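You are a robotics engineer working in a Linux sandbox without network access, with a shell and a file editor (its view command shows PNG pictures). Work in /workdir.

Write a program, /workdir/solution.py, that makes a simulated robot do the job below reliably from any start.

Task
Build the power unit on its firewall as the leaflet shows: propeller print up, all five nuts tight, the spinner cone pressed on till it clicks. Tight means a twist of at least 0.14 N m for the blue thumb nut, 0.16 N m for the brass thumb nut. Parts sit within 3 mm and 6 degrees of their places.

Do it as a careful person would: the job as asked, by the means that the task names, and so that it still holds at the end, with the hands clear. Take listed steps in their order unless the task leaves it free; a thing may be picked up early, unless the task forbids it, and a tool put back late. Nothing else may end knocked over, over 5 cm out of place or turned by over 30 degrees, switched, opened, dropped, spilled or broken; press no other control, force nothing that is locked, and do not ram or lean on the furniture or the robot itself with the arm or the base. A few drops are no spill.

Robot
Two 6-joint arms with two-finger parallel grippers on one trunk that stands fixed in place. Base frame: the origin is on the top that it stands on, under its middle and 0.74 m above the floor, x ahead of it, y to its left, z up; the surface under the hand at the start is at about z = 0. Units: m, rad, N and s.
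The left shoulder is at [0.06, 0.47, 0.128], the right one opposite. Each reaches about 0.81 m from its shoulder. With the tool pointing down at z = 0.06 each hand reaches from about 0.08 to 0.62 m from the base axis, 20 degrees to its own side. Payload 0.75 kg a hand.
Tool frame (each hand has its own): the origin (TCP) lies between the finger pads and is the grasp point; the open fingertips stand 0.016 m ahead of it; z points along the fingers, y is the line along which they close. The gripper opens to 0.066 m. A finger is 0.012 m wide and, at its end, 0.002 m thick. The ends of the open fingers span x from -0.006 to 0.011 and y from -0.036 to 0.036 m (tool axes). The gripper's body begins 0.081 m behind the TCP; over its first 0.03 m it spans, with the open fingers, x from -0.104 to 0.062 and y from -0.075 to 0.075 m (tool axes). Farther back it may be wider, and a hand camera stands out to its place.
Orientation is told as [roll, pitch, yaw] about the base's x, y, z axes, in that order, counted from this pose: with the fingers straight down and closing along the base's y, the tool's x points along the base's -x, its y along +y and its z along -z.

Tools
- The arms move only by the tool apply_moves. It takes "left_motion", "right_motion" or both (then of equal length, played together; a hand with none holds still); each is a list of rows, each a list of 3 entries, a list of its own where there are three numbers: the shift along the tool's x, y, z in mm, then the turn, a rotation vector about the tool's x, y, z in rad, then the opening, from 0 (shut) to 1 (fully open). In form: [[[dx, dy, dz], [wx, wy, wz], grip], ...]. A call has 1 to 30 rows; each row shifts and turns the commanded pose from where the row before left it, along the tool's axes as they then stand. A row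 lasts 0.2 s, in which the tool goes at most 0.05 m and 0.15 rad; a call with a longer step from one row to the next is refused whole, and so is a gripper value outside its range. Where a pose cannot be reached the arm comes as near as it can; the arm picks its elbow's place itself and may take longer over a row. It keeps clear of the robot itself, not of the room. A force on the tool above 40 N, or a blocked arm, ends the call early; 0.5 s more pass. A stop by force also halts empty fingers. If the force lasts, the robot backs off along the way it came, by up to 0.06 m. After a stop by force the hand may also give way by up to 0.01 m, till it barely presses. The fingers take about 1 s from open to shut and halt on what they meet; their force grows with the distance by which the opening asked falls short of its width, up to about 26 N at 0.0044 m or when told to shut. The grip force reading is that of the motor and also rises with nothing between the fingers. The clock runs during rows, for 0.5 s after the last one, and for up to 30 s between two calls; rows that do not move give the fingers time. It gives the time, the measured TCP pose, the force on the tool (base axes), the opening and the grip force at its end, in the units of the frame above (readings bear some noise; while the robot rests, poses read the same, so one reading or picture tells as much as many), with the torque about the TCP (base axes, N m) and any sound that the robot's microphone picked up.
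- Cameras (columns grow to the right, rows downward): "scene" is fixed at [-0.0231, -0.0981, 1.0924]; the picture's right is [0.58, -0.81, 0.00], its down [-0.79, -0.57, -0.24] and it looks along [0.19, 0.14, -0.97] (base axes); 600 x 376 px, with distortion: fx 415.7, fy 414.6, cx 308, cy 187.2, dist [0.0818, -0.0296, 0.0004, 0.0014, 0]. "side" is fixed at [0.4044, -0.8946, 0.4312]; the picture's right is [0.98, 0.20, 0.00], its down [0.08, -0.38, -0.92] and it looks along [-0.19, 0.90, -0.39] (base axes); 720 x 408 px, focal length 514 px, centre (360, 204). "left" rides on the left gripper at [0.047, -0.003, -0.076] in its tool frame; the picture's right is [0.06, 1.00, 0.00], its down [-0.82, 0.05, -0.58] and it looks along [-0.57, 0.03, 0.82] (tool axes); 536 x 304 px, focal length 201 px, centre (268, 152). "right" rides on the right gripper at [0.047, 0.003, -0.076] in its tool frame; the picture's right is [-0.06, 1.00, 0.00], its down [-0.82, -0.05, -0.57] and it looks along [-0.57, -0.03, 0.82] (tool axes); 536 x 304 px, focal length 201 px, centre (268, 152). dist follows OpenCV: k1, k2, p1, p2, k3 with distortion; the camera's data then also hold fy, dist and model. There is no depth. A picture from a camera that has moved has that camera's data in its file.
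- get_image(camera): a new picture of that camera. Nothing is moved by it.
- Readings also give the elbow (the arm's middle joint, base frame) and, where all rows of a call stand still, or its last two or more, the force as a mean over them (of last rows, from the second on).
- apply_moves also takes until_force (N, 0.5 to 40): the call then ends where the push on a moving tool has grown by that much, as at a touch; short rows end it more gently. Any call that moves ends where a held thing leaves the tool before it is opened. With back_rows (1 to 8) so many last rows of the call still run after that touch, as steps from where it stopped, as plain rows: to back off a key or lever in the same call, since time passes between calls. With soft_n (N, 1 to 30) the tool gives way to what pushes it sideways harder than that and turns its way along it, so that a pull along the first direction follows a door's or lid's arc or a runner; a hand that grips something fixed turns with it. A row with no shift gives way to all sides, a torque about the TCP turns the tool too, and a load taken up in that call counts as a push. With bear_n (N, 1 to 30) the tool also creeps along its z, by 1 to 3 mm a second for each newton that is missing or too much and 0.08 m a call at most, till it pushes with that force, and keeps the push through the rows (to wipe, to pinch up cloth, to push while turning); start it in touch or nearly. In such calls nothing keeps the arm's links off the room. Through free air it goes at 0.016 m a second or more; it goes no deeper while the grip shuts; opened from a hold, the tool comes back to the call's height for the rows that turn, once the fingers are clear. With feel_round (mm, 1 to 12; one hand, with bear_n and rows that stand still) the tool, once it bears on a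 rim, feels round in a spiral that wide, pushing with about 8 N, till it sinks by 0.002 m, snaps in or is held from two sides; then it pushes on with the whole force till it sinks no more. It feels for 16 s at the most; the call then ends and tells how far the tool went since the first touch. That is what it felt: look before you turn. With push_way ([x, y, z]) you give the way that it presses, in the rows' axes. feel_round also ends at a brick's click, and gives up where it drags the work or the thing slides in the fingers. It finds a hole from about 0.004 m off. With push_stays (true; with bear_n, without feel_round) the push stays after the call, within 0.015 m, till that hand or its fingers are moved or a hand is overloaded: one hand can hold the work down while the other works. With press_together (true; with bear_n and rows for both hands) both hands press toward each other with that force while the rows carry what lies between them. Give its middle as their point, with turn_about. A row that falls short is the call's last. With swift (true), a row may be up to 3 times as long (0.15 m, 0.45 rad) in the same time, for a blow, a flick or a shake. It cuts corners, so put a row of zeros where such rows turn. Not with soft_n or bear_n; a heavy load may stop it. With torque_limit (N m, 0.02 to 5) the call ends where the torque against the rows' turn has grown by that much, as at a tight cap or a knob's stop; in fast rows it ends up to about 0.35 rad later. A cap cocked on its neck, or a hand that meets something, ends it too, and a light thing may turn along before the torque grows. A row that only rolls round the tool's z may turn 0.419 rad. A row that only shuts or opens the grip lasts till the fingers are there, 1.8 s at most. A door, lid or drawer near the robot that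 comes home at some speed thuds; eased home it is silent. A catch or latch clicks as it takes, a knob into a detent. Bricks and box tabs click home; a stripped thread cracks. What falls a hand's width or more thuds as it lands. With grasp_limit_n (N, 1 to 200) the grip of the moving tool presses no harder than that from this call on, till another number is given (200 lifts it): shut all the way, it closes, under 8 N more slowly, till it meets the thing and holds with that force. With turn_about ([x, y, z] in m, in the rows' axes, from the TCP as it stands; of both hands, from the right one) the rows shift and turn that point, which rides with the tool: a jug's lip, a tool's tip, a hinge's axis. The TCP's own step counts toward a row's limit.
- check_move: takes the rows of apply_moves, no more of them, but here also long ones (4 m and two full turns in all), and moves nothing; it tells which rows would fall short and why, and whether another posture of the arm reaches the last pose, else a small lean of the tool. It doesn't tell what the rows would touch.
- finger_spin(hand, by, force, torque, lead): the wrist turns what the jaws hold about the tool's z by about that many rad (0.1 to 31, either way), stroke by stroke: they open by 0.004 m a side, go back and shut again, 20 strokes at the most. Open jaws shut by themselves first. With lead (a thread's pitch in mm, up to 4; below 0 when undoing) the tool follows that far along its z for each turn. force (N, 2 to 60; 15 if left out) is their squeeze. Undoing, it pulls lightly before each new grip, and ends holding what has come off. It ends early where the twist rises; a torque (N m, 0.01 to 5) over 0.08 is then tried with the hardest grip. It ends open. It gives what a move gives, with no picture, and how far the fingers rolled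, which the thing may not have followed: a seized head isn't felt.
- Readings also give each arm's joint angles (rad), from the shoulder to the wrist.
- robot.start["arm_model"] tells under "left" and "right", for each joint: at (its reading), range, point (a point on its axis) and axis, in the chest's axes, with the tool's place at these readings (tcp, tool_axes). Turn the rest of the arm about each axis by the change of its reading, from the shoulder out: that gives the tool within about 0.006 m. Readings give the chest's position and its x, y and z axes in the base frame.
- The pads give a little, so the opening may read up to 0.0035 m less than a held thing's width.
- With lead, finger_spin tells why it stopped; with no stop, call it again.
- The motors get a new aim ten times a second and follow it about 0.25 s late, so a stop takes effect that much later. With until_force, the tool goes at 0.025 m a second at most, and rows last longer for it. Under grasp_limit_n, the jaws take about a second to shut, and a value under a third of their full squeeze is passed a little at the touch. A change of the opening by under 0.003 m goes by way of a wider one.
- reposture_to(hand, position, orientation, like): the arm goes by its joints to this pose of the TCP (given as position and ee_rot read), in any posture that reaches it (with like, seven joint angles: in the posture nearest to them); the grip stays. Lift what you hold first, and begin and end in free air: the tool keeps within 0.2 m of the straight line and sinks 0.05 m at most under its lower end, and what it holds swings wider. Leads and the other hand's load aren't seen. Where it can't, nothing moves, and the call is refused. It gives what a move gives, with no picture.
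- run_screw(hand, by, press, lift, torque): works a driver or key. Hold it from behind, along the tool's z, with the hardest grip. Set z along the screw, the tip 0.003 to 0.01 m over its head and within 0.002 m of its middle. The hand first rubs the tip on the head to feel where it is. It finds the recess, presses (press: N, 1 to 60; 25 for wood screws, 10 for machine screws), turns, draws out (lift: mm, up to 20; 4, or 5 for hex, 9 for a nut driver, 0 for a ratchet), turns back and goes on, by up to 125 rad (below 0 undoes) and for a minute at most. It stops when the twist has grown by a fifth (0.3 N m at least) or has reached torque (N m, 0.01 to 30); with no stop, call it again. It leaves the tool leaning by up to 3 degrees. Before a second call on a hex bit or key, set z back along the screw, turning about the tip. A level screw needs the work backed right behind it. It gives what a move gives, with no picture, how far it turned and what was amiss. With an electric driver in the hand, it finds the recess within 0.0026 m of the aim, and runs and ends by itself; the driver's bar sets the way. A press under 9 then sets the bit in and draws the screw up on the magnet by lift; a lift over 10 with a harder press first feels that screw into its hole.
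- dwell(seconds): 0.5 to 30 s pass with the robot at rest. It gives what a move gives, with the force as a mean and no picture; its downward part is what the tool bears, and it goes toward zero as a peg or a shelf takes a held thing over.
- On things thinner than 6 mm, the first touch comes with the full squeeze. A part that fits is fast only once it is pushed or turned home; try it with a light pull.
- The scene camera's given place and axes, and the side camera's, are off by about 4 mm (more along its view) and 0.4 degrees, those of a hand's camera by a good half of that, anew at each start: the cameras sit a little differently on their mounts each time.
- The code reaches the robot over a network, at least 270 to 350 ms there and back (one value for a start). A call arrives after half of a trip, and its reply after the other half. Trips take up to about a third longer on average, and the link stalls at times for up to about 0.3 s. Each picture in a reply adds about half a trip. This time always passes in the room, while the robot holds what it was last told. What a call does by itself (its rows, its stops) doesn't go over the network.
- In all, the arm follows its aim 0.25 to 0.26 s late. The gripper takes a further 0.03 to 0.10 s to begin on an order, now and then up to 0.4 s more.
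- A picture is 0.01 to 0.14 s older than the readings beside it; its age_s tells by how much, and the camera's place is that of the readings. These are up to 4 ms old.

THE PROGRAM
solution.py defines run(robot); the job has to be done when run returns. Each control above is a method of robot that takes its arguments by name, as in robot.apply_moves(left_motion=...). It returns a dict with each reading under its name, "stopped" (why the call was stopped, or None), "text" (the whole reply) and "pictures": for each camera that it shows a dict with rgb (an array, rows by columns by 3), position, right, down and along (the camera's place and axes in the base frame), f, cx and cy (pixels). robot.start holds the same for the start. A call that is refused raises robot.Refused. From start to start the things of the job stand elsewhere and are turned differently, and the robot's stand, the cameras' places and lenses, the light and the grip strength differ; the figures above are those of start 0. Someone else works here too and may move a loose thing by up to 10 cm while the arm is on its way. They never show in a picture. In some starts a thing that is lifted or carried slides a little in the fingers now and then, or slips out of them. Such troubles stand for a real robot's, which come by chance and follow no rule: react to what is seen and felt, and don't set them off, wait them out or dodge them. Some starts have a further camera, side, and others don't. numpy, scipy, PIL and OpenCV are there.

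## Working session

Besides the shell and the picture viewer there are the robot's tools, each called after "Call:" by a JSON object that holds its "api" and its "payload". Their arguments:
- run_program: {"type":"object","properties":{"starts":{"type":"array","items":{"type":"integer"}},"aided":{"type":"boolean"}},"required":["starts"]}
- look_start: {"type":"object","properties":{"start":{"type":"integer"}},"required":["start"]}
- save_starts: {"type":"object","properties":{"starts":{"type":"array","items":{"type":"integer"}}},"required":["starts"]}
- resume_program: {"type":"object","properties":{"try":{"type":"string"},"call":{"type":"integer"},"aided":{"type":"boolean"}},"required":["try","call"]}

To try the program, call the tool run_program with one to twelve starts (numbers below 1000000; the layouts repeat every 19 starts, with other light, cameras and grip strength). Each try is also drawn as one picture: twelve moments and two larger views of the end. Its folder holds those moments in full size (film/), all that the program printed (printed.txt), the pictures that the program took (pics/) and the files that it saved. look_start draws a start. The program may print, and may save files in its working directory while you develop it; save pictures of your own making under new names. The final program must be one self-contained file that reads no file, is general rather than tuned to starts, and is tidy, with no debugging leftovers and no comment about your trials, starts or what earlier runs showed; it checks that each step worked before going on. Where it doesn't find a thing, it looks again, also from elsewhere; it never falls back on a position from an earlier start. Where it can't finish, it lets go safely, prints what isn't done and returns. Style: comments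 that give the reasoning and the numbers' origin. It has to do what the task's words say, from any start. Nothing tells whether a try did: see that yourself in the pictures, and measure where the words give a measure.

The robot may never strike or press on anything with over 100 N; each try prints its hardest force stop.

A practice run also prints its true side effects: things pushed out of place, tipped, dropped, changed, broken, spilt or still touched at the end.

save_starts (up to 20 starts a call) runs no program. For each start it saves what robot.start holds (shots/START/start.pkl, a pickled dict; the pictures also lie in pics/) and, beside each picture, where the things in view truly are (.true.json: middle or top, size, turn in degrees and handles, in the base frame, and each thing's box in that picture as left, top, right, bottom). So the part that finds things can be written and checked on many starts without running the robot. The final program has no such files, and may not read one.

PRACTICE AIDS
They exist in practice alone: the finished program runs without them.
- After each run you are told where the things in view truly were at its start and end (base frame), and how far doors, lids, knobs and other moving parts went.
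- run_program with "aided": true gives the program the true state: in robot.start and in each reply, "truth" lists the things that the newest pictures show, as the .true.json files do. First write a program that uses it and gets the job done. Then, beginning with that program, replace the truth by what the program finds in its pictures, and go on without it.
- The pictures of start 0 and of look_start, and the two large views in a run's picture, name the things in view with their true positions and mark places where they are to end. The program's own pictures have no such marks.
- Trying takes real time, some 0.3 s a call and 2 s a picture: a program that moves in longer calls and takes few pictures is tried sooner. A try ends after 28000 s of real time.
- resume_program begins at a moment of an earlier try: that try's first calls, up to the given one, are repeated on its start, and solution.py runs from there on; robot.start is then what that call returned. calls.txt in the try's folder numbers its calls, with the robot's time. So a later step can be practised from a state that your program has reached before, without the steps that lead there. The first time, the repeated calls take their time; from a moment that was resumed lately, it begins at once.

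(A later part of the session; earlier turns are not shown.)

```bash
cd /workdir && cat src/a_geom.py src/b_dims.py src/c_arm.py
```

```text
from collections import namedtuple
from dataclasses import dataclass, replace
from functools import cached_property

import cv2
import numpy as np

# ------------------------------------------------------------------------------------------------
# Geometry. Poses are 4 x 4 matrices. "World" is the stand's frame at the start: the origin lies on the
# table under the middle of the firewall, with the axes along the board's edges (about the base's).
# ------------------------------------------------------------------------------------------------
MM = 1e-3
DEG = np.pi / 180
EX, EY, EZ = np.eye(3)
DOWN = np.diag([-1.0, 1.0, -1.0])      # the tool's axes with the fingers straight down, yaw 0


def turn(v):
    return cv2.Rodrigues(np.asarray(v, float))[0]


def turn_of(R):
    """The rotation vector of R; exact for tiny angles too, which OpenCV rounds to zero."""
    s = np.array([R[2, 1] - R[1, 2], R[0, 2] - R[2, 0], R[1, 0] - R[0, 1]]) / 2
    return s if s @ s < 1e-6 and np.trace(R) > 0 else cv2.Rodrigues(R)[0].ravel()


def pose(p=(0, 0, 0), R=np.eye(3)):
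    M = np.eye(4)
    M[:3, :3], M[:3, 3] = R, p
    return M


def inverse(M):
    return pose(-M[:3, :3].T @ M[:3, 3], M[:3, :3].T)


def apply(M, points):
    return np.asarray(points) @ M[:3, :3].T + M[:3, 3]


def nudged(M, x):
    """M shifted by x[:3] and turned about its own origin by x[3:], both in world axes."""
    return pose(M[:3, 3] + x[:3], turn(x[3:]) @ M[:3, :3])


def difference(A, B):
    """The x for which nudged(B, x) is A."""
    return np.r_[A[:3, 3] - B[:3, 3], turn_of(A[:3, :3] @ B[:3, :3].T)]


def raised(M, dz):
    return pose(dz * EZ) @ M


def length(v):
    return np.linalg.norm(v, axis=-1)


def unit(v):
    return v / (length(v)[..., None] + 1e-12)


def wrap(a, period=2 * np.pi):
    return (a + period / 2) % period - period / 2


def bearing(v):
    return np.arctan2(v[1], v[0])


def heading(a):
    return np.array([np.cos(a), np.sin(a), 0.0])


def swing(a, b):
    """The shortest rotation vector that takes the direction a to b."""
    c = np.cross(a, b)
    return unit(c) * np.arctan2(length(c), np.dot(a, b))


def hand_pose(p, yaw, lean=0.0):
    """A tool pose whose camera faces along yaw; lean > 0 points the fingers that way too."""
    return pose(p, turn(yaw * EZ) @ turn(-lean * EY) @ DOWN)


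def ring(radius, z, n=24):
    a = np.arange(n) * 2 * np.pi / n
    return np.c_[radius * np.cos(a), radius * np.sin(a), np.full(n, z)]


# ------------------------------------------------------------------------------------------------
# Dimensions (m) of the hand and the kit, measured in calibrated hand-camera pictures.
# ------------------------------------------------------------------------------------------------
OPEN = 0.066
TIP = np.array([0.003, 0, 0.016])            # the middle of the fingers' ends in the tool frame
PINCH = np.array([0.0025, 0, 0.012])         # where they hold a part
WRIST = np.array([0, 0, -0.2])               # where the wrist's three axes meet
BOARD_MIDDLE, BOARD_HALF, BOARD_TOP = np.array([-0.0198, 0.00055]), np.array([0.165, 0.44]), 0.012
WORK_AREA = np.array([[-0.44, -0.63], [0.22, 0.62]])         # the table before the leaflet
GRID = 0.0501                                # the board's ruling, centred on the board
BASE_HALF, BASE_TOP = np.array([0.07, 0.08]), 0.028
PLY_HALF, PLY_TOP = 0.052, 0.034
STUDS = 0.0372 * np.array([[1, 1], [1, -1], [-1, -1], [-1, 1]])
STUD_TOP, SHAFT_TOP = 0.075, 0.137
# The board's three wooden rests (backplate, washer, propeller) and its four bare pegs.
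RESTS, REST_TOP = BOARD_MIDDLE + np.array([[-0.09, -0.15], [-0.09, -0.235], [0.09, -0.26]]), 0.022
PEGS = BOARD_MIDDLE + np.array([[-0.09, y] for y in (0.12, 0.18, 0.24, 0.3)])


def finger_points(width, side):
    """Points on the outline of the finger on the tool's +y (side 1) or -y, at an opening."""
    # Along z: the two x edges, how far the inner face stands back from the tip's, the thickness.
    table = np.array([[-68, -27, 27, 7, 21], [-50, -25, 25, 5.5, 20], [-30, -18, 19, 4, 16],
                      [-15, -13, 15, 2.5, 10.5], [0, -7.5, 11, 1.2, 4.5], [16, -2, 8.5, 0, 1.5]])
    z = np.r_[-68:-20:10, -19:17:5]
    low, high, back, thick = (np.interp(z, table[:, 0], column) for column in table.T[1:])
    return MM * np.vstack([np.c_[x, side * (width / 2 / MM + y), z]
                           for x in (low, (low + high) / 2, high) for y in (back, back + thick)])


def _body_points():
    """Points on the rest of the hand: the box in front, its stalk, the rail, the camera, the motor."""
    boxes = [(-120, -60, 26, -148, -88), (-60, -35, 14, -135, -108), (-27, 27, 76, -112, -68),
             (30, 63, 9, -100, -70), (-38, 38, 32, -225, -112)]
    points = []
    for x0, x1, y, z0, z1 in boxes:
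        grid = np.stack(np.meshgrid(*[np.linspace(a, b, int((b - a) / 22) + 2)
                                      for a, b in ((x0, x1), (-y, y), (z0, z1))]), -1).reshape(-1, 3)
        points.append(grid[((grid == [x0, -y, z0]) | (grid == [x1, y, z1])).any(1)])
    points = np.vstack(points)
    return MM * points[points[:, 2] < np.interp(points[:, 0], [-120, -93], [-110, -87]) + 100 * (points[:, 0] > -90)]


BODY = _body_points()


def floor_at(p):
    """The height of the bare table, board, rest or stand under the points."""
    xy = np.asarray(p)[..., :2]
    return np.select([(abs(xy) < PLY_HALF).all(-1), (abs(xy) < BASE_HALF).all(-1),
                      (length(xy[..., None, :] - RESTS) < 0.006).any(-1),
                      (abs(xy - BOARD_MIDDLE) < BOARD_HALF).all(-1)], [PLY_TOP, BASE_TOP, REST_TOP, BOARD_TOP], 0.0)


# ------------------------------------------------------------------------------------------------
# The arm: kinematics, a calibration that maps readings to true poses, and friction-aware moves.
# ------------------------------------------------------------------------------------------------
class Trouble(Exception):
    """A step did not work out; it may be tried again."""


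class NoWay(Trouble):
    """A move can't be made; the arm hasn't stirred."""


class Hopeless(Exception):
    """The job can't go on."""


def read_pose(reply, side):
    roll, pitch, yaw = reply[side + "_ee_rot"]
    return pose(reply[side + "_position"], turn(yaw * EZ) @ turn(pitch * EY) @ turn(roll * EX) @ DOWN)


def camera_pose(picture):
    u, _, vt = np.linalg.svd(np.array([picture["right"], picture["down"], picture["along"]]).T)
    return pose(picture["position"], u @ vt)


class Chain:
    """The six moving joints as robot.start["arm_model"] tells them, in the base frame."""
    MOVING = [0, 1, 3, 4, 5, 6]

    def __init__(self, start, side):
        model, chest = start["arm_model"][side], np.array(start["chest position"])
        self.at = np.array(model["at"])[self.MOVING]
        self.points = np.array(model["point"])[self.MOVING] + chest
        self.axes = unit(np.array(model["axis"])[self.MOVING])
        self.low, self.high = np.array(model["range"])[self.MOVING].T
        u, _, vt = np.linalg.svd(np.array(model["tool_axes"]).T)
        self.tool = pose(model["tcp"] + chest, u @ vt)

    def links(self, q):
        """The tool's pose, and a point on each joint's axis with its direction."""
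        R, t = np.eye(3), np.zeros(3)
        points, axes = np.empty((6, 3)), np.empty((6, 3))
        for j in range(6):
            points[j], axes[j] = R @ self.points[j] + t, R @ self.axes[j]
            R = R @ turn(self.axes[j] * (q[j] - self.at[j]))
            t = points[j] - R @ self.points[j]
        return pose(t, R) @ self.tool, points, axes

    def forward(self, q):
        return self.links(q)[0]

    def jacobian(self, q):
        """The tool's pose, and its shift and turn per radian of each joint."""
        F, points, axes = self.links(q)
        return F, np.vstack([np.cross(axes, F[:3, 3] - points).T, axes.T])

    def solve(self, M, q):
        """Joint angles for the pose M, by Newton steps from q; None if there are none."""
        for _ in range(25):
            F, J = self.jacobian(q)
            error = difference(M, F)
            if abs(error).max() < 2e-6:
                return q
            step = J.T @ np.linalg.solve(J @ J.T + 1e-7 * np.eye(6), error)
            q = q + step * min(1, 0.4 / abs(step).max())
        return None


class Calibration:
    """Where the hand and its camera truly are for given joint readings.

    The unknowns: six joint offsets, the arm's foot in the world (shift, turn), the camera on its
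    mount (shift, turn) and the sag of shoulder and elbow per metre of lever. Every picture of the
    board adds to a least-squares fit of them, which then predicts the camera within about 0.3 mm.
    """
    SPREAD = np.r_[[0.01, 0.015, 0.015, 0.05, 0.05, 0.06], [0.08, 0.08, 0.004], [0.012, 0.012, 0.1],
                   [0.003, 0.003, 0.005], [0.005] * 3, [0.01] * 2]
    UNEXPLAINED = np.diag(np.r_[[0.2 * MM] * 3, [0.025 * DEG] * 3] ** 2)

    def __init__(self, chain, mount, stand):
        self.chain, self.mount, self.sightings = chain, mount, []
        self.prior = np.r_[np.zeros(6), -stand[:2], np.zeros(12)]
        self.x, self.cov = self.prior.copy(), np.diag(self.SPREAD ** 2)

    def foot(self):
        """Takes this arm's base frame to the world."""
        p = self.chain.points[1]
        return pose(p + self.x[6:9], turn(self.x[9:12])) @ pose(-p)

    def eye(self):
        """The camera in the tool frame."""
        return self.mount @ pose(self.x[12:15], turn(self.x[15:18]))

    def levers(self, q):
        """How far the wrist stands out from the shoulder and from the elbow."""
        _, points, axes = self.chain.links(q)
        return np.cross(points[5] - points[1:3], -EZ) @ axes[1]

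    def offsets(self, q):
        return self.x[:6] + np.r_[0, self.x[18:] * self.levers(q), 0, 0, 0]

    def tool(self, q):
        return self.foot() @ self.chain.forward(q + self.offsets(q))

    def joints(self, M, q):
        """The readings at which the tool truly has the pose M, or None."""
        true = self.chain.solve(inverse(self.foot()) @ M, q + self.x[:6])
        return None if true is None else true - self.offsets(true - self.x[:6])

    def camera(self, q):
        """The camera's pose and its derivative by the unknowns."""
        foot = self.foot()
        M, points, axes = self.chain.links(q + self.offsets(q))
        C = foot @ M @ self.eye()
        points, axes = apply(foot, points), axes @ foot[:3, :3].T
        J = np.zeros((6, 20))
        J[:3, :6], J[3:, :6] = np.cross(axes, C[:3, 3] - points).T, axes.T
        J[:3, 6:9], J[3:, 9:12] = np.eye(3), np.eye(3)
        J[:3, 9:12] = np.cross(np.eye(3), C[:3, 3] - points[1]).T
        J[:3, 12:15], J[3:, 15:18] = C[:3, :3], C[:3, :3]
        J[:, 18:] = J[:, 1:3] * self.levers(q)
        return C, J

    def predict(self, q):
        C, J = self.camera(q)
        return C, J @ self.cov @ J.T + self.UNEXPLAINED

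    def add(self, q, C, information, slope):
        """Takes in one picture: the curvature and slope of its misfit at the camera pose C."""
        soften = np.linalg.inv(np.eye(6) + information @ self.UNEXPLAINED)
        self.sightings.append((q, C, soften @ information, soften @ slope))
        for _ in range(3 if len(self.sightings) < 8 else 1):
            H, g = np.diag(self.SPREAD ** -2), (self.x - self.prior) / self.SPREAD ** 2
            for q, C, information, slope in self.sightings[:20] + self.sightings[20:][-20:]:
                predicted, J = self.camera(q)
                error = difference(predicted, C)
                weight = 1 / (1 + error @ information @ error / 60) if len(self.sightings) > 4 else 1
                H += weight * J.T @ information @ J
                g += weight * J.T @ (information @ error + slope)
            self.x, self.cov = self.x - np.linalg.solve(H, g), np.linalg.inv(H)


# The force reading shows a push from outside in full, but only about this share of the joints' friction.
SHOWN = 0.35


class Servo:
    """Keeps track of the robot's commanded pose, which it never tells, and of the joints' friction.

    Each joint is a spring behind dry friction: it stands still while its command leads it by less
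    than a certain band, and trails at the band's edge once it moves. A Kalman filter estimates the
    command (shift, turn), the 7 mrad steps in which its orientation takes effect, the share by which
    the shoulder's and the elbow's friction exceed their usual value, and the load at the wrist.
    """
    SPRING = np.array([200.0, 85, 160, 100, 55, 15])              # N m / rad
    DRAG = np.array([1.0, 6.4, 7, 0.6, 3.5, 1.5]) * 1e-3          # rad, half the band
    DRAG_PER_METRE = 0.027                                        # the shoulder's grows with its lever
    TORQUE_NOISE = np.array([1.3, 3.5, 2.5, 0.6, 1.3, 2]) * 1e-3  # rad, of a lead reckoned from the torque
    DRAG_NOISE = np.array([0.7, 2, 1.5, 0.7, 1, 1.5]) * 1e-3

    def __init__(self, cal, q):
        self.cal, self.chain = cal, cal.chain
        self.x = np.r_[np.zeros(11), 1.1]         # the robot's own gravity model is about 1.1 N short
        self.cov = np.diag(np.r_[np.zeros(9), 0.15, 0.15, 0.3] ** 2)
        self.reset(q, 0.006)

    def _doubt(self, which, spread):
        self.cov[which, :], self.cov[:, which] = 0, 0
        self.cov[which, which] = np.diag(spread) ** 2

    def reset(self, q, spread):
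        """After a stop or one of the robot's own routines the command is about the measured pose."""
        self.command, self.x[6:9] = self.chain.forward(q), 0
        self._doubt(slice(0, 9), np.repeat([spread, 2.5 * spread, 0.0023], 3))

    def add_load(self, newtons):
        self.x[11] += newtons
        self.cov[11, 11] += (0.15 * newtons) ** 2

    def aim(self, q):
        """The joints' commands, for an arm near q."""
        aim = self.chain.solve(nudged(self.command, np.r_[0, 0, 0, self.x[6:9]]), q)
        return q if aim is None else aim

    def band(self, q):
        """The middle and the half width of each joint's band, and the middle's change per newton."""
        levers = np.r_[0, self.cal.levers(q), 0, 0, 0]
        half = (self.DRAG + np.r_[0, self.DRAG_PER_METRE * levers[1], 0, 0, 0, 0]) * (1 + np.r_[0, self.x[9:11], 0, 0, 0])
        return -self.x[11] * levers / self.SPRING, half, -levers / self.SPRING

    def commanded(self, B):
        """Rows are relative, so an error in the command's turn grows into a shift along the way."""
        step = difference(B, self.command)
        F = np.eye(12)
        F[:3, 3:6] = np.cross(np.eye(3), step[:3]).T
        self.cov = F @ self.cov @ F.T + np.diag(np.r_[[0.1 * MM] * 3, [2e-4] * 3, 0, 0, 0, 0.01, 0.01, 0.02] ** 2)
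        if length(step[3:]) > 1e-6:
            self.x[6:9] = 0
            self._doubt(slice(6, 9), [0.0023] * 3)
        self.command = B

    def observe(self, q, force, torque, moved):
        """Learns from the motors' torque, and from the lag of joints that have just moved freely.
        The force reading stems from the first three joints (as a force at the wrist), the torque
        reading from the other three."""
        _, points, axes = self.chain.links(q)
        by_torque = -np.r_[(axes[:3] * np.cross(points[4] - points[:3], force)).sum(1), axes[3:] @ torque] / self.SPRING
        lead, (middle, half, per_newton) = self.aim(q) - q, self.band(q)
        K = np.linalg.pinv(self.chain.jacobian(q + lead)[1], 1e-3)
        H = np.c_[K, K[:, 3:], np.zeros((6, 3))]
        G = H.copy()
        G[1, 9], G[2, 10], G[:, 11] = -moved[1] * half[1], -moved[2] * half[2], -per_newton
        used = np.r_[np.ones(6), moved] != 0
        H, error = np.vstack([H, G])[used], np.r_[by_torque - lead, middle + moved * half - lead][used]
        noise = np.r_[self.TORQUE_NOISE, self.DRAG_NOISE][used] ** 2
        noise *= np.maximum(1, error ** 2 / (np.diag(H @ self.cov @ H.T) + noise) / 6)    # distrust outliers
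        gain = self.cov @ H.T @ np.linalg.inv(H @ self.cov @ H.T + np.diag(noise))
        self.x += gain @ error
        self.cov -= gain @ H @ self.cov
        self.command, self.x[:6] = nudged(self.command, self.x[:6]), 0


class Arm:
    """One arm with its gripper and camera. All poses taken and given are true world poses."""

    def __init__(self, robot, side, stand):
        self.robot, self.side = robot, side
        self.chain = Chain(robot.start, side)
        mount = inverse(read_pose(robot.start, side)) @ camera_pose(robot.start["pictures"][side])
        self.cal = Calibration(self.chain, mount, stand)
        self.span = length(np.diff(self.chain.points[[1, 2, 4]], axis=0)).sum()
        self.grip, self.heard = 1.0, ""
        self.keep_out = np.zeros((0, 8))          # the robot's own solids
        self.note(robot.start)
        self.servo = Servo(self.cal, self.q)

    def note(self, reply):
        """Takes in a reply's readings. The pose reads finer than the joint angles do."""
        q = np.array(reply[self.side + "_joint angles"])[Chain.MOVING]
        fine = self.chain.solve(read_pose(reply, self.side), q)
        self.q = q if fine is None or abs(fine - q).max() > 0.03 else fine
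        self.opening, self.reply = reply[self.side + "_opening"], reply
        self.force = np.array(reply.get(self.side + "_mean force", reply[self.side + "_force"]))
        self.torque = np.array(reply[self.side + "_torque"])
        self.heard += str(reply.get("heard", ""))

    @property
    def tool(self):
        return self.cal.tool(self.q)

    @property
    def rolled(self):
        """The last joint's angle, counted about the tool's z."""
        return self.q[5] * np.sign(self.chain.axes[5] @ self.chain.tool[:3, 2])

    @property
    def twist(self):
        """The torque with which the hand turns something clockwise."""
        return -self.torque @ read_pose(self.reply, self.side)[:3, 2]

    @property
    def shoulder(self):
        return apply(self.cal.foot(), self.chain.points[1])

    def joints(self, M, q=None):
        """Joint readings near q for the true pose M, or None if it is out of reach."""
        if not 0.17 < length(apply(M, WRIST) - self.shoulder) < self.span:
            return None
        if q is None:
            out, sign = bearing(apply(M, WRIST) - self.shoulder), self.chain.axes[0, 2]
            q = np.array([sign * out, 0.2, 1.5, 0, 1.4, wrap(yaw_of(M) - out) * -sign])
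        q = self.cal.joints(M, q)
        # The elbow is straight at 0.2 rad and the wrist at 0; the arm is unsteady near either.
        fits = q is not None and q[2] > 0.34 and q[4] > 0.3 and abs(q[3]) < 1.7
        return q if fits and (q > self.chain.low + 0.04).all() and (q < self.chain.high - 0.04).all() else None

    def send(self, commands, moved=None, **options):
        """Plays commanded poses, a row each or more where a step is too long for one. moved(q) tells
        which way each joint is known to have run freely. A stop is trouble, unless one of the
        robot's options may have asked for it: then the result is False."""
        rows, A = [], self.servo.command
        for B in commands:
            shift, spin = B[:3, 3] - A[:3, 3], turn_of(A[:3, :3].T @ B[:3, :3])
            rolls = length(shift) + length(spin[:2]) < 1e-8
            n = int(max(length(shift) / 0.049, length(spin) / (0.415 if rolls else 0.148))) + 1
            for i in range(n):
                row = np.r_[shift @ A[:3, :3] @ turn(spin * i / n) / MM, spin] / n
                rows.append([row[:3].round(5).tolist(), row[3:].round(8).tolist(), self.grip])
            A = B
        for i in range(0, len(rows), 30):
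            try:
                self.note(self.robot.apply_moves(**{self.side + "_motion": rows[i:i + 30]}, **options))
                stopped = self.reply["stopped"] or "out of reach" in self.reply["text"] and "out of reach"
            except self.robot.Refused as refusal:
                stopped = str(refusal)
            if stopped and "meet the robot" in self.reply["text"]:
                self.keep_out[:, 7] += 0.004      # so that the next plan keeps farther off
            if "bear_n" in options:
                self.servo.reset(self.q, 0.006)
                self.servo.observe(self.q, SHOWN * self.force, SHOWN * self.torque, np.zeros(6))
                return not stopped
            if stopped:
                self.servo.reset(self.q, 0.003)
                if not options:
                    raise Trouble(f"{self.side} arm: {stopped}")
                return False
        self.servo.commanded(A)
        if moved:
            self.servo.observe(self.q, self.force, self.torque, moved(self.q))
        return True

    def follow(self, path):
        """Runs along joint angles, one for each row, leading every moving joint by its friction."""
        start, at, lead, commands = self.q, self.q.copy(), self.servo.aim(self.q) - self.q, []
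        way = np.zeros(6)
        for q in path:
            middle, half, _ = self.servo.band(q)
            moving = abs(q - at) > 0.0007
            way, at = np.where(moving, np.sign(q - at), way), np.where(moving, q, at)
            lead = np.where(moving, middle + way * half, np.clip(lead, middle - half, middle + half))
            commands.append(self.chain.forward(q + np.where(way == 0, (lead + middle) / 2, lead)))
        tail = np.array([start] + list(path))[-5:]
        way *= (tail[-1] - tail[0]) * way > 0.004
        self.send(commands + commands[-1:], lambda q: way * ((q - start) * way > 0.003))

    def through(self, knots, speed=1.0):
        """Runs through the joint angles in knots, as fast as rows may go, and eases into the last."""
        knots = np.array([self.q] + list(knots))
        fine = np.concatenate([np.linspace(a, b, 6)[:-1] for a, b in zip(knots, knots[1:])] + [knots[-1:]])
        poses = [self.chain.forward(q) for q in fine]
        legs = [difference(B, A) for A, B in zip(poses, poses[1:])]
        ends = np.cumsum([0] + [max(length(d[:3]) / 0.042, length(d[3:]) / 0.135, 1e-6) for d in legs])
        left, stations, step = ends[-1], [], 0.05
        while left > 1e-9:
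            stations.insert(0, left)
            left -= min(step, speed, max(left / 2, 0.25))
            step *= 2.2
        self.follow(np.array([np.interp(stations or [0], ends, joint) for joint in fine.T]).T)

    def straight(self, M, q):
        """Joint angles along the straight line from the pose at q to M, or None if it can't be done."""
        A, knots = self.cal.tool(q), []
        step = difference(M, A)
        for t in np.linspace(0, 1, int(length(step[:3]) / 0.025) + 2)[1:]:
            q = self.joints(nudged(A, t * step), q)
            if q is None:
                return None
            knots.append(q)
        return knots

    def line(self, M, speed=1.0):
        knots = self.straight(M, self.q)
        if knots is None:
            raise NoWay(f"the {self.side} arm can't follow a straight line")
        self.through(knots, speed)

    def glide(self, point, target, step=0.004, free=True):
        """Brings a point of the tool frame to a place close by. The commanded orientation stays, so
        that its coarse steps don't upset the joints; the shift is found with the friction model."""
        T, J = self.chain.jacobian(self.q + self.cal.offsets(self.q))
        foot = self.cal.foot()
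        moves = J[:3] + np.cross(J[3:].T, T[:3, :3] @ point).T
        want = apply(inverse(foot), target) - apply(T, point)
        aim, (middle, half, _) = self.servo.aim(self.q), self.servo.band(self.q)
        K = np.linalg.pinv(self.chain.jacobian(aim)[1], 1e-3)[:, :3]
        shift, start = np.zeros(3), self.q
        for _ in range(80):
            lead = aim + K @ shift - start - middle
            dq = np.clip(0, lead - half, lead + half)
            shift += 0.7 * (want - moves @ dq)
        n = int(length(want) / step) + 1
        commands = [pose(shift * min(i + 1, n) / n) @ self.servo.command for i in range(n + 1)]
        self.send(commands, (lambda q: np.sign(dq) * ((q - start) * np.sign(dq) > 0.003)) if free else None)

    def within(self, point, target, sideways, upward):
        off = apply(self.tool, point) - target
        return length(off[:2]) < sideways and abs(off[2]) < upward

    def settle(self, point, target, sideways, upward):
        """Glides till the point is at the target, within these distances; four times at the most."""
        for _ in range(4):
            if not self.within(point, target, sideways, upward):
                self.glide(point, target)

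    def bear(self, newtons, way, **options):
        """Sinks straight down, about so far at most, till the hand pushes with this force."""
        down = -self.cal.foot()[2, :3] @ self.servo.command[:3, :3]
        rows = min(int(max(way, 0) / 0.003) + 5, 30)      # it sinks at 0.016 m/s through free air
        return self.send([self.servo.command] * rows, bear_n=newtons, push_way=down.round(4).tolist(), **options)

    def set_grip(self, width):
        """Opens the fingers to a width (0 shuts them) and waits for them; the arm stays."""
        self.grip = float(min(width / OPEN, 1))
        self.send([self.servo.command])

    def roll(self, angle, step=0.41, **options):
        """Turns the last joint alone; a positive angle is clockwise seen from behind the hand."""
        rows = int(abs(angle) / step) + 1
        return self.send([self.servo.command @ pose(R=turn(angle * (i + 1) / rows * EZ)) for i in range(rows)], **options)

    def rest(self):
        """Commands the middle of every joint's band, so that the arm creeps nowhere."""
        start = self.q
        self.send([self.chain.forward(start + self.servo.band(start)[0])], lambda q: np.sign(q - start) * (abs(q - start) > 0.004))

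    def rest_at(self, point, target, sideways, upward):
        """Settles and rests. A stretched arm may shift by some millimetres as it rests, and then does both anew."""
        for _ in range(4):
            self.settle(point, target, sideways, upward)
            self.rest()
            if self.within(point, target, sideways + 0.0008, upward + 0.0012):
                return
        self.settle(point, target, sideways, upward)


def yaw_of(M):
    """A tool pose's yaw, once its fingers are swung back to straight down."""
    return bearing(turn(swing(M[:3, 2], -EZ)) @ -M[:3, 0])
```

```bash
cd /workdir && cat src/e_room.py src/g_cell.py
```

```text
# ------------------------------------------------------------------------------------------------
# Keeping clear. A solid is a row: the middle and the half sides of an upright box, a radius that is
# added round it sideways, and a padding added all round. That covers boxes, posts and balls.
# ------------------------------------------------------------------------------------------------
def box(low, high):
    return np.r_[np.add(low, high) / 2, np.subtract(high, low) / 2, 0, 0]


def post(xy, radius, top, padding=0.0):
    return np.r_[xy[:2], top / 2, 0, 0, top / 2, radius, padding]


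def ball_solids(balls):
    return np.c_[balls[:, :3], np.zeros((len(balls), 4)), balls[:, 3]]


# A loose part may be moved unseen, so the hands travel above the tallest: the motor ends at 0.09 m.
HIGH = 0.1
CLUTTER = box((-1, -1, 0), (1, 1, HIGH - 0.017))


FLOORS = 4       # the first so many solids: the table, the board, the stand's base and the firewall


def fixed_solids(arms):
    solids = [box((-1, -1, -0.1), (1, 1, 0)), box((*(BOARD_MIDDLE - BOARD_HALF), 0), (*(BOARD_MIDDLE + BOARD_HALF), BOARD_TOP)),
              box((*-BASE_HALF, 0), (*BASE_HALF, BASE_TOP)), box((-PLY_HALF, -PLY_HALF, 0), (PLY_HALF, PLY_HALF, PLY_TOP))]
    solids += [box((0.36, -1, 0), (1, 1, 1)), box((-1, 0.635, 0), (1, 1, 1))]               # the walls
    solids += [post((0, side * 0.056), 0.012, 0.044) for side in (1, -1)]                   # the clamps
    solids += [post(xy, 0.003, STUD_TOP) for xy in STUDS] + [post(xy, 0.003, 0.029) for xy in PEGS]
    solids += [post(xy, radius, top) for xy in RESTS for radius, top in ((0.009, REST_TOP), (0.003, 0.034))]
    # The leaflet leans back by 28 degrees; it may stand some centimetres to either side.
    solids += [box((0.165 + 0.53 * z, -0.28, z), (0.4, 0.28, z + 0.03)) for z in np.arange(0, 0.28, 0.03)]
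    return np.vstack(solids + [own_solids(arms, 0.25)])


def own_solids(arms, share=1.0):
    """The arms' feet and the mast, which leans back, with a share of the room the robot keeps from them."""
    mast = arms[0].cal.foot()[:3, 3]
    solids = [post(mast, 0.045, 0.04, 0.012), post(mast, 0.028, 0.1, 0.02), post(mast - 0.02 * EX, 0.025, 0.6, 0.02)]
    for arm in arms:
        solids += [post(arm.shoulder, 0.068, 0.155, 0.031), post(arm.shoulder, 0.098, 0.018, 0.02)]
    return np.array(solids) * np.r_[np.ones(7), share]


def clearance(balls, solids):
    """The least gap between any of the balls (x, y, z, radius) and any of the solids."""
    def gaps(points, solids):
        out = np.maximum(abs(points[:, None] - solids[:, :3]) - solids[:, 3:6], 0)
        return np.hypot(np.maximum(np.hypot(out[..., 0], out[..., 1]) - solids[:, 6], 0), out[..., 2]) - solids[:, 7]
    low, high = balls[:, :3].min(0), balls[:, :3].max(0)
    near = (abs(solids[:, :3] - (low + high) / 2) < (high - low) / 2 + solids[:, 3:6] + 0.06 + balls[:, 3].max()
            + solids[:, 6:].sum(1, keepdims=True)).all(1)
    return (gaps(balls[:, :3], solids[near]) - balls[:, 3:]).min(initial=0.06)


def hand_balls(width, load=np.zeros((0, 4))):
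    """The hand and its load as balls in the tool frame. Their radii are the margin that the hand's
    pose calls for: 1.5 mm at the fingertips, and 2.5 degrees about them."""
    points = np.vstack([finger_points(width, 1), finger_points(width, -1), BODY])
    return np.vstack([np.c_[points, 0.0015 + 0.044 * length(points - TIP)], load])


def placed(M, balls):
    return np.c_[apply(M, balls[:, :3]), balls[:, 3]]


def body_clearance(arm, q, balls, solids):
    """The gap at the joints q of the arm's links, and of its hand to the robot itself, which the robot
    judges by its uncalibrated readings. The upper arm ends in a corner 0.06 m behind the elbow."""
    M, points, axes = arm.chain.links(q)
    corner = points[1] + turn(-0.2 * axes[1]) @ (points[2] - points[1])
    links = np.c_[[corner, points[2], points[3], (points[3] + points[4]) / 2, points[4]], np.full(5, 0.04)]
    foot = arm.cal.foot()
    return min(clearance(placed(foot @ M, balls), arm.keep_out), clearance(placed(foot, links), solids))


def arm_clearance(arm, q, balls, solids):
    return min(clearance(placed(arm.cal.tool(q), balls), solids), body_clearance(arm, q, balls, solids))


def route(arm, goal, balls, solids):
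    """Joint angles to run through on the way to goal: the lowest way that keeps clear, so that
    what is carried has not far to fall. Both ends may lie nearer to things than the rest."""
    def lifted(q, z):
        M = arm.cal.tool(q)
        inward = unit((arm.shoulder - M[:3, 3]) * [1, 1, 0])
        for share in (0, 0.5, -0.5, 1, -1, 2):
            up = arm.joints(pose(max(z - M[2, 3], 0) * (EZ + share * inward)) @ M, q)
            if up is not None and arm_clearance(arm, up, balls, solids) > min(ends):
                return up
        return q

    def worst(knots):
        """By how much the way falls short of the wanted gap; an overlap counts fivefold."""
        stations = np.concatenate([np.linspace(a, b, int(abs(b - a) @ REACH_PER_JOINT / 0.02) + 2)[1:]
                                   for a, b in zip([arm.q] + knots, knots)])
        from_ends = [np.maximum(0, abs(stations - end) @ REACH_PER_JOINT - 0.02) for end in (arm.q, goal)]
        wanted = np.minimum(0.015, np.minimum(ends[0] + 0.1 * from_ends[0], ends[1] + 0.1 * from_ends[1]))
        least = 0.0
        for q, want in zip(stations, wanted):
            gap = arm_clearance(arm, q, balls, solids)
            least = min(least, gap - want + 4 * min(gap - min(want, 0), 0))
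            if least < best[0]:
                break
        return least

    ends = [min(arm_clearance(arm, q, balls, solids), 0.01) - 0.002 for q in (arm.q, goal)]
    lowest = min(arm.cal.tool(q)[2, 3] for q in (arm.q, goal))
    ways = [lambda: [goal]] + [lambda z=z: [lifted(arm.q, z), lifted(goal, z), goal]
                               for z in np.arange(lowest + 0.03, 0.3, 0.035)]
    # Last resort: draw the arm in to a middling posture, and swing and roll it there.
    ways.append(lambda: [lifted(arm.q, 0.2)] + [np.r_[q[0], -0.25, 1.7, 0, 1.75, q[5]] for q in (arm.q, goal)]
                + [lifted(goal, 0.2), goal])
    best = -np.inf, None
    for way in ways:
        knots = way()
        best = max(best, (worst(knots), knots), key=lambda pair: pair[0])
        if best[0] >= 0:
            break
    if best[0] < -0.025:
        raise NoWay(f"no clear way for the {arm.side} arm")
    return best[1]


REACH_PER_JOINT = np.array([0.45, 0.45, 0.35, 0.2, 0.2, 0.12])      # the hand's travel per radian, about


def strain(q):
    """A cost for postures in which the arm is imprecise or has little room left."""
    return (6 * max(0.8 - q[2], 0) + 2 * max(q[2] - 2.2, 0) + 2 * max(0.7 - q[4], 0) + 2 * max(q[4] - 2, 0)
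            + 0.3 * abs(q[3]) + 0.1 * abs(q[5]) + 2 * max(abs(q[5]) - 2.6, 0))


def viewpoints(arm, point, solids, distance, elevation=58 * DEG):
    """Postures from which the camera sees the point between the open fingers, one for each side
    that allows it: (cost, the camera's bearing, joints)."""
    found, balls, all_solids = [], hand_balls(OPEN), np.vstack([solids, CLUTTER])
    for yaw in np.arange(0, 2 * np.pi, 30 * DEG):
        for extra, (farther, steeper, off_axis) in enumerate(
                [(0, 0, 32), (0, 0, 15), (0.03, 10, 38), (0.04, -12, 15), (0.07, 15, 38), (0.1, 0, 20)]):
            up = min(elevation + steeper * DEG, 85 * DEG)
            M = hand_pose(np.zeros(3), yaw, np.pi / 2 - up - off_axis * DEG)
            sight = np.sin(up) * EZ - np.cos(up) * heading(yaw)
            M[:3, 3] = point + (distance + farther) * sight - M[:3, :3] @ arm.cal.eye()[:3, 3]
            M = raised(M, max(HIGH - apply(M, TIP)[2], 0))
            q = arm.joints(M)
            if q is not None and arm_clearance(arm, q, balls, all_solids) > 0.008:
                blocked = clearance(np.c_[point + np.outer(np.arange(0.03, 0.2, 0.015), sight), np.zeros(12)], solids) < 0.004
                found.append((0.35 * extra + 0.5 * strain(q) + 2 * blocked, yaw, q))
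                break
    return found


# ------------------------------------------------------------------------------------------------
# The work cell: both arms, what they have seen, and moves that keep clear of it.
# ------------------------------------------------------------------------------------------------
class Cell:
    STAND_GUESS = np.array([0.35, 0.01])     # in the base frame: the middle of the space that both arms reach
    # Left-hand poses (x, y, z, yaw, lean) in the base frame, mirrored for the right: high above every
    # part, and unlike enough for the calibration to tell the joints' offsets apart.
    CALIBRATION = [(0.30, 0.12, 0.22, -45, 0), (0.30, 0.10, 0.18, -90, 0), (0.30, 0.23, 0.19, -90, -12),
                   (0.36, 0.22, 0.19, 0, 15), (0.25, 0.22, 0.19, 0, 0), (0.27, 0.33, 0.25, -40, 0)]
    PARKED = (0.26, 0.43, 0.22, -10, 0)

    def __init__(self, robot):
        self.robot = robot
        self.arms = [Arm(robot, side, self.STAND_GUESS) for side in ("left", "right")]
        self.parts = [Part(kind) for kind in KINDS for _ in range(kind.count)]
        self.fixed, self.visits = None, []
        self.stand = np.eye(4)   # how far the stand has crept; fitted parts and goals ride with it
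        self.working = None      # the arm that isn't parked
        self.perch = None        # the joints, in free air, from which its hand has gone down
        self.held = None         # the part in its fingers, and the part's pose in the tool frame

    @staticmethod
    def posture(arm, x, y, z, yaw, lean):
        mirror = 1 if arm.side == "left" else -1
        return arm.joints(hand_pose(apply(arm.cal.foot(), [x, mirror * y, z]), mirror * yaw * DEG, lean * DEG))

    def look(self, arm):
        """Takes a picture, which also refines the arm's calibration."""
        picture = self.robot.get_image(camera=arm.side)["pictures"][arm.side]
        q = arm.chain.solve(camera_pose(picture) @ inverse(arm.cal.mount), arm.q)
        C, cov = arm.cal.predict(q)
        view = View(picture, C)
        view.hide_fingers(arm.cal.tool(q), arm.opening)
        match = BoardMatch(view, self.stand)
        found = match.fit(C, cov) if arm.cal.sightings else match.first_fit(C, cov)
        if found:
            arm.cal.add(q, *found)
        view.tool = view.C @ inverse(arm.cal.eye())
        view.stand = match.stand_pose() if self.fixed is not None and length(view.C[:3, 3]) < 0.32 else None
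        if view.stand is not None:
            # One view tells the stand's place within 0.4 mm; smaller changes are averaged.
            crept = difference(view.stand, self.stand)
            self.stand = nudged(self.stand, crept * (1 if length(crept[:2]) + 0.05 * abs(crept[5]) > 0.001 else 0.3))
        return view

    def calibrate(self):
        """Finds the stand, and each arm's errors. Gives the pictures taken once they were known."""
        views = []
        for arm in self.arms:
            arm.through([self.posture(arm, *self.PARKED)])
        for arm in self.arms:
            for _ in range(3):
                for place in self.CALIBRATION:
                    arm.through([self.posture(arm, *place)])
                    views += [self.look(arm)][:len(arm.cal.sightings) > 2]
                if len(arm.cal.sightings) >= 5:
                    break
            else:
                raise Trouble("the firewall stand and its board were not found")
            arm.through([self.posture(arm, *self.PARKED)])
        self.fixed = fixed_solids(self.arms)
        for arm in self.arms:
            arm.keep_out = own_solids(self.arms)
        return views

    def solids(self, without=None):
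        return np.vstack([self.fixed] + [ball_solids(part.balls) for part in self.parts if part is not without])

    def travel(self, arm, q, width=None):
        """Takes an arm to the joints q, opening its empty fingers to a width on the way. Only one arm
        works at a time; the other waits by its foot."""
        if self.working not in (None, arm):
            self.park()
        self.working = arm
        part, H = self.held or (None, None)
        balls = hand_balls(max(arm.opening, width or 0), placed(H, part.kind.balls) if part else np.zeros((0, 4)))
        knots = route(arm, q, balls, np.vstack([self.solids(part), CLUTTER]))
        if width:
            arm.grip = min(width / OPEN, 1)
        self.perch = None
        arm.through(knots)
        self.perch = q

    def withdraw(self):
        """Takes the working hand straight up to the height from which it came down."""
        arm = self.working
        rise = 0 if self.perch is None else arm.cal.tool(self.perch)[2, 3] - arm.tool[2, 3]
        if rise > 0.003:
            arm.through(arm.straight(raised(arm.tool, rise), arm.q) or [self.perch], speed=0.5)

    def park(self):
        if self.working:
            self.travel(self.working, self.posture(self.working, *self.PARKED))
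        self.working, self.perch = None, None

    def visit(self, point, distance, without=None, arms=None):
        """Takes a picture of a point, from a side that it hasn't been seen from if there is one.
        Gives a list of the one view, or of none."""
        def cost(option):
            arm, (own, yaw, q) = option
            again = sum(max(1.3 - abs(wrap(yaw - side)), 0) for place, side in self.visits if length(place - point) < 0.02)
            return own + 2.5 * again + 0.6 * abs(q - arm.q) @ REACH_PER_JOINT + 0.7 * (arm is not self.working)

        solids = self.solids(without)
        options = [(arm, viewpoint) for arm in arms or self.arms for viewpoint in viewpoints(arm, point, solids, distance)]
        for arm, (_, yaw, q) in sorted(options, key=cost)[:3]:
            try:
                self.travel(arm, q, OPEN)
            except NoWay:
                continue
            self.visits = self.visits[-40:] + [(point, yaw)]
            return [self.look(arm)]
        return []

    def check_stand(self):
        """Looks at the stand till its place is confirmed."""
        views = [self.look(self.working)] if self.working else []
        for _ in range(3):
            if all(view.stand is None for view in views):
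                views = self.visit(PLY_TOP * EZ, 0.22)

    def survey(self):
        """Looks over the whole table, each arm on its own side."""
        places = [(0.06, 0.44), (0.06, 0.26), (0.06, 0.08), (-0.12, 0.08), (-0.3, 0.08), (-0.3, 0.26), (-0.12, 0.26), (-0.12, 0.44)]
        return [view for arm, mirror in zip(self.arms, (1, -1)) for x, y in places
                for view in self.visit(np.array([x, mirror * y, BOARD_TOP]), 0.27, arms=[arm])]

    def refresh(self, views, near=None):
        """Finds missing parts in the views, and parts that have been moved to within 0.1 m of near."""
        def free(point):
            solids = self.solids()
            solids[:len(self.fixed), 7] = 0
            return clearance(np.array([[*point[:2], floor_at(point) + 0.011, 0]]), solids[FLOORS:]) > 0.002

        def still_there(part):
            return sureness(fit_part(part.kind, part.pose, LOOSE, best_views(views, part.middle))) > SURE

        for kind in KINDS:
            loose = [part for part in self.parts if part.kind is kind and not part.fitted]
            if not loose or (near is None and all(part.pose is not None for part in loose)):
                continue
            places = [xy for xy in clue_places(kind, views) if free(xy)]
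            places = [xy for xy, resident in zip(RESTS, (BACKPLATE, WASHER, PROPELLER))
                      if resident is kind and loose[0].pose is None] + places
            tried = 0
            for xy in places:
                missing = [part for part in loose if part.pose is None]
                seen = best_views(views, np.r_[xy, floor_at(xy) + kind.height / 2])
                if len(seen) < 2 or not (missing or near is not None and length(xy - near[:2]) < 0.1):
                    continue
                tried += 1
                if tried > (4 + 5 * kind.count if missing else 1 + kind.count // 2):
                    break
                found = Part(kind, (fit := recognise(kind, xy, seen)).pose)
                if sureness(fit) > SURE and (free(found.middle) or floor_at(xy) == REST_TOP):
                    moved = [part for part in loose if part.pose is not None
                             and length(part.middle - found.middle) < 0.125 and not still_there(part)]
                    for part in (missing + sorted(moved, key=lambda part: length(part.middle - found.middle)))[:1]:
                        part.pose = found.pose

    def hunt(self, part, near=None, views=(), surveys=3):
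        """Looks for a part: in the views at hand, about its last place, and then all over the table.
        Tells whether it was found."""
        def round_about():
            return [view for step in ring(0.09, 0, 5) for view in self.visit(np.r_[near[:2], BOARD_TOP] + step, 0.25)]

        def close_by():
            return [view for _ in range(2) for view in self.visit(np.r_[near[:2], BOARD_TOP], 0.27)]

        part.pose, views = None, list(views)
        for look_on in [list] + ([] if near is None else [close_by, round_about]) + [self.survey] * surveys:
            views += look_on()
            if views:
                self.refresh(views)
            if part.pose is not None:
                return True
        return False

    def inspect(self, part):
        """Measures a loose part's pose from two sides, close by."""
        for _ in range(4):
            if part.pose is None and not self.hunt(part):
                raise Hopeless(f"a {part.kind.name} was not found")
            point, views = part.middle, []
            for count in (2, 1):
                views += [view for _ in range(count) for view in self.visit(point, 0.2, part)]
                fit = recognise(part.kind, point, views)
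                if len(fit.shares) > 1 and np.sort(fit.shares)[-2:].mean() > SURE - 0.05:
                    part.pose = fit.pose
                    self.refresh(views, point)
                    return
            self.hunt(part, point, views, surveys=0)
        raise Trouble(f"a {part.kind.name} could not be seen well enough")
```

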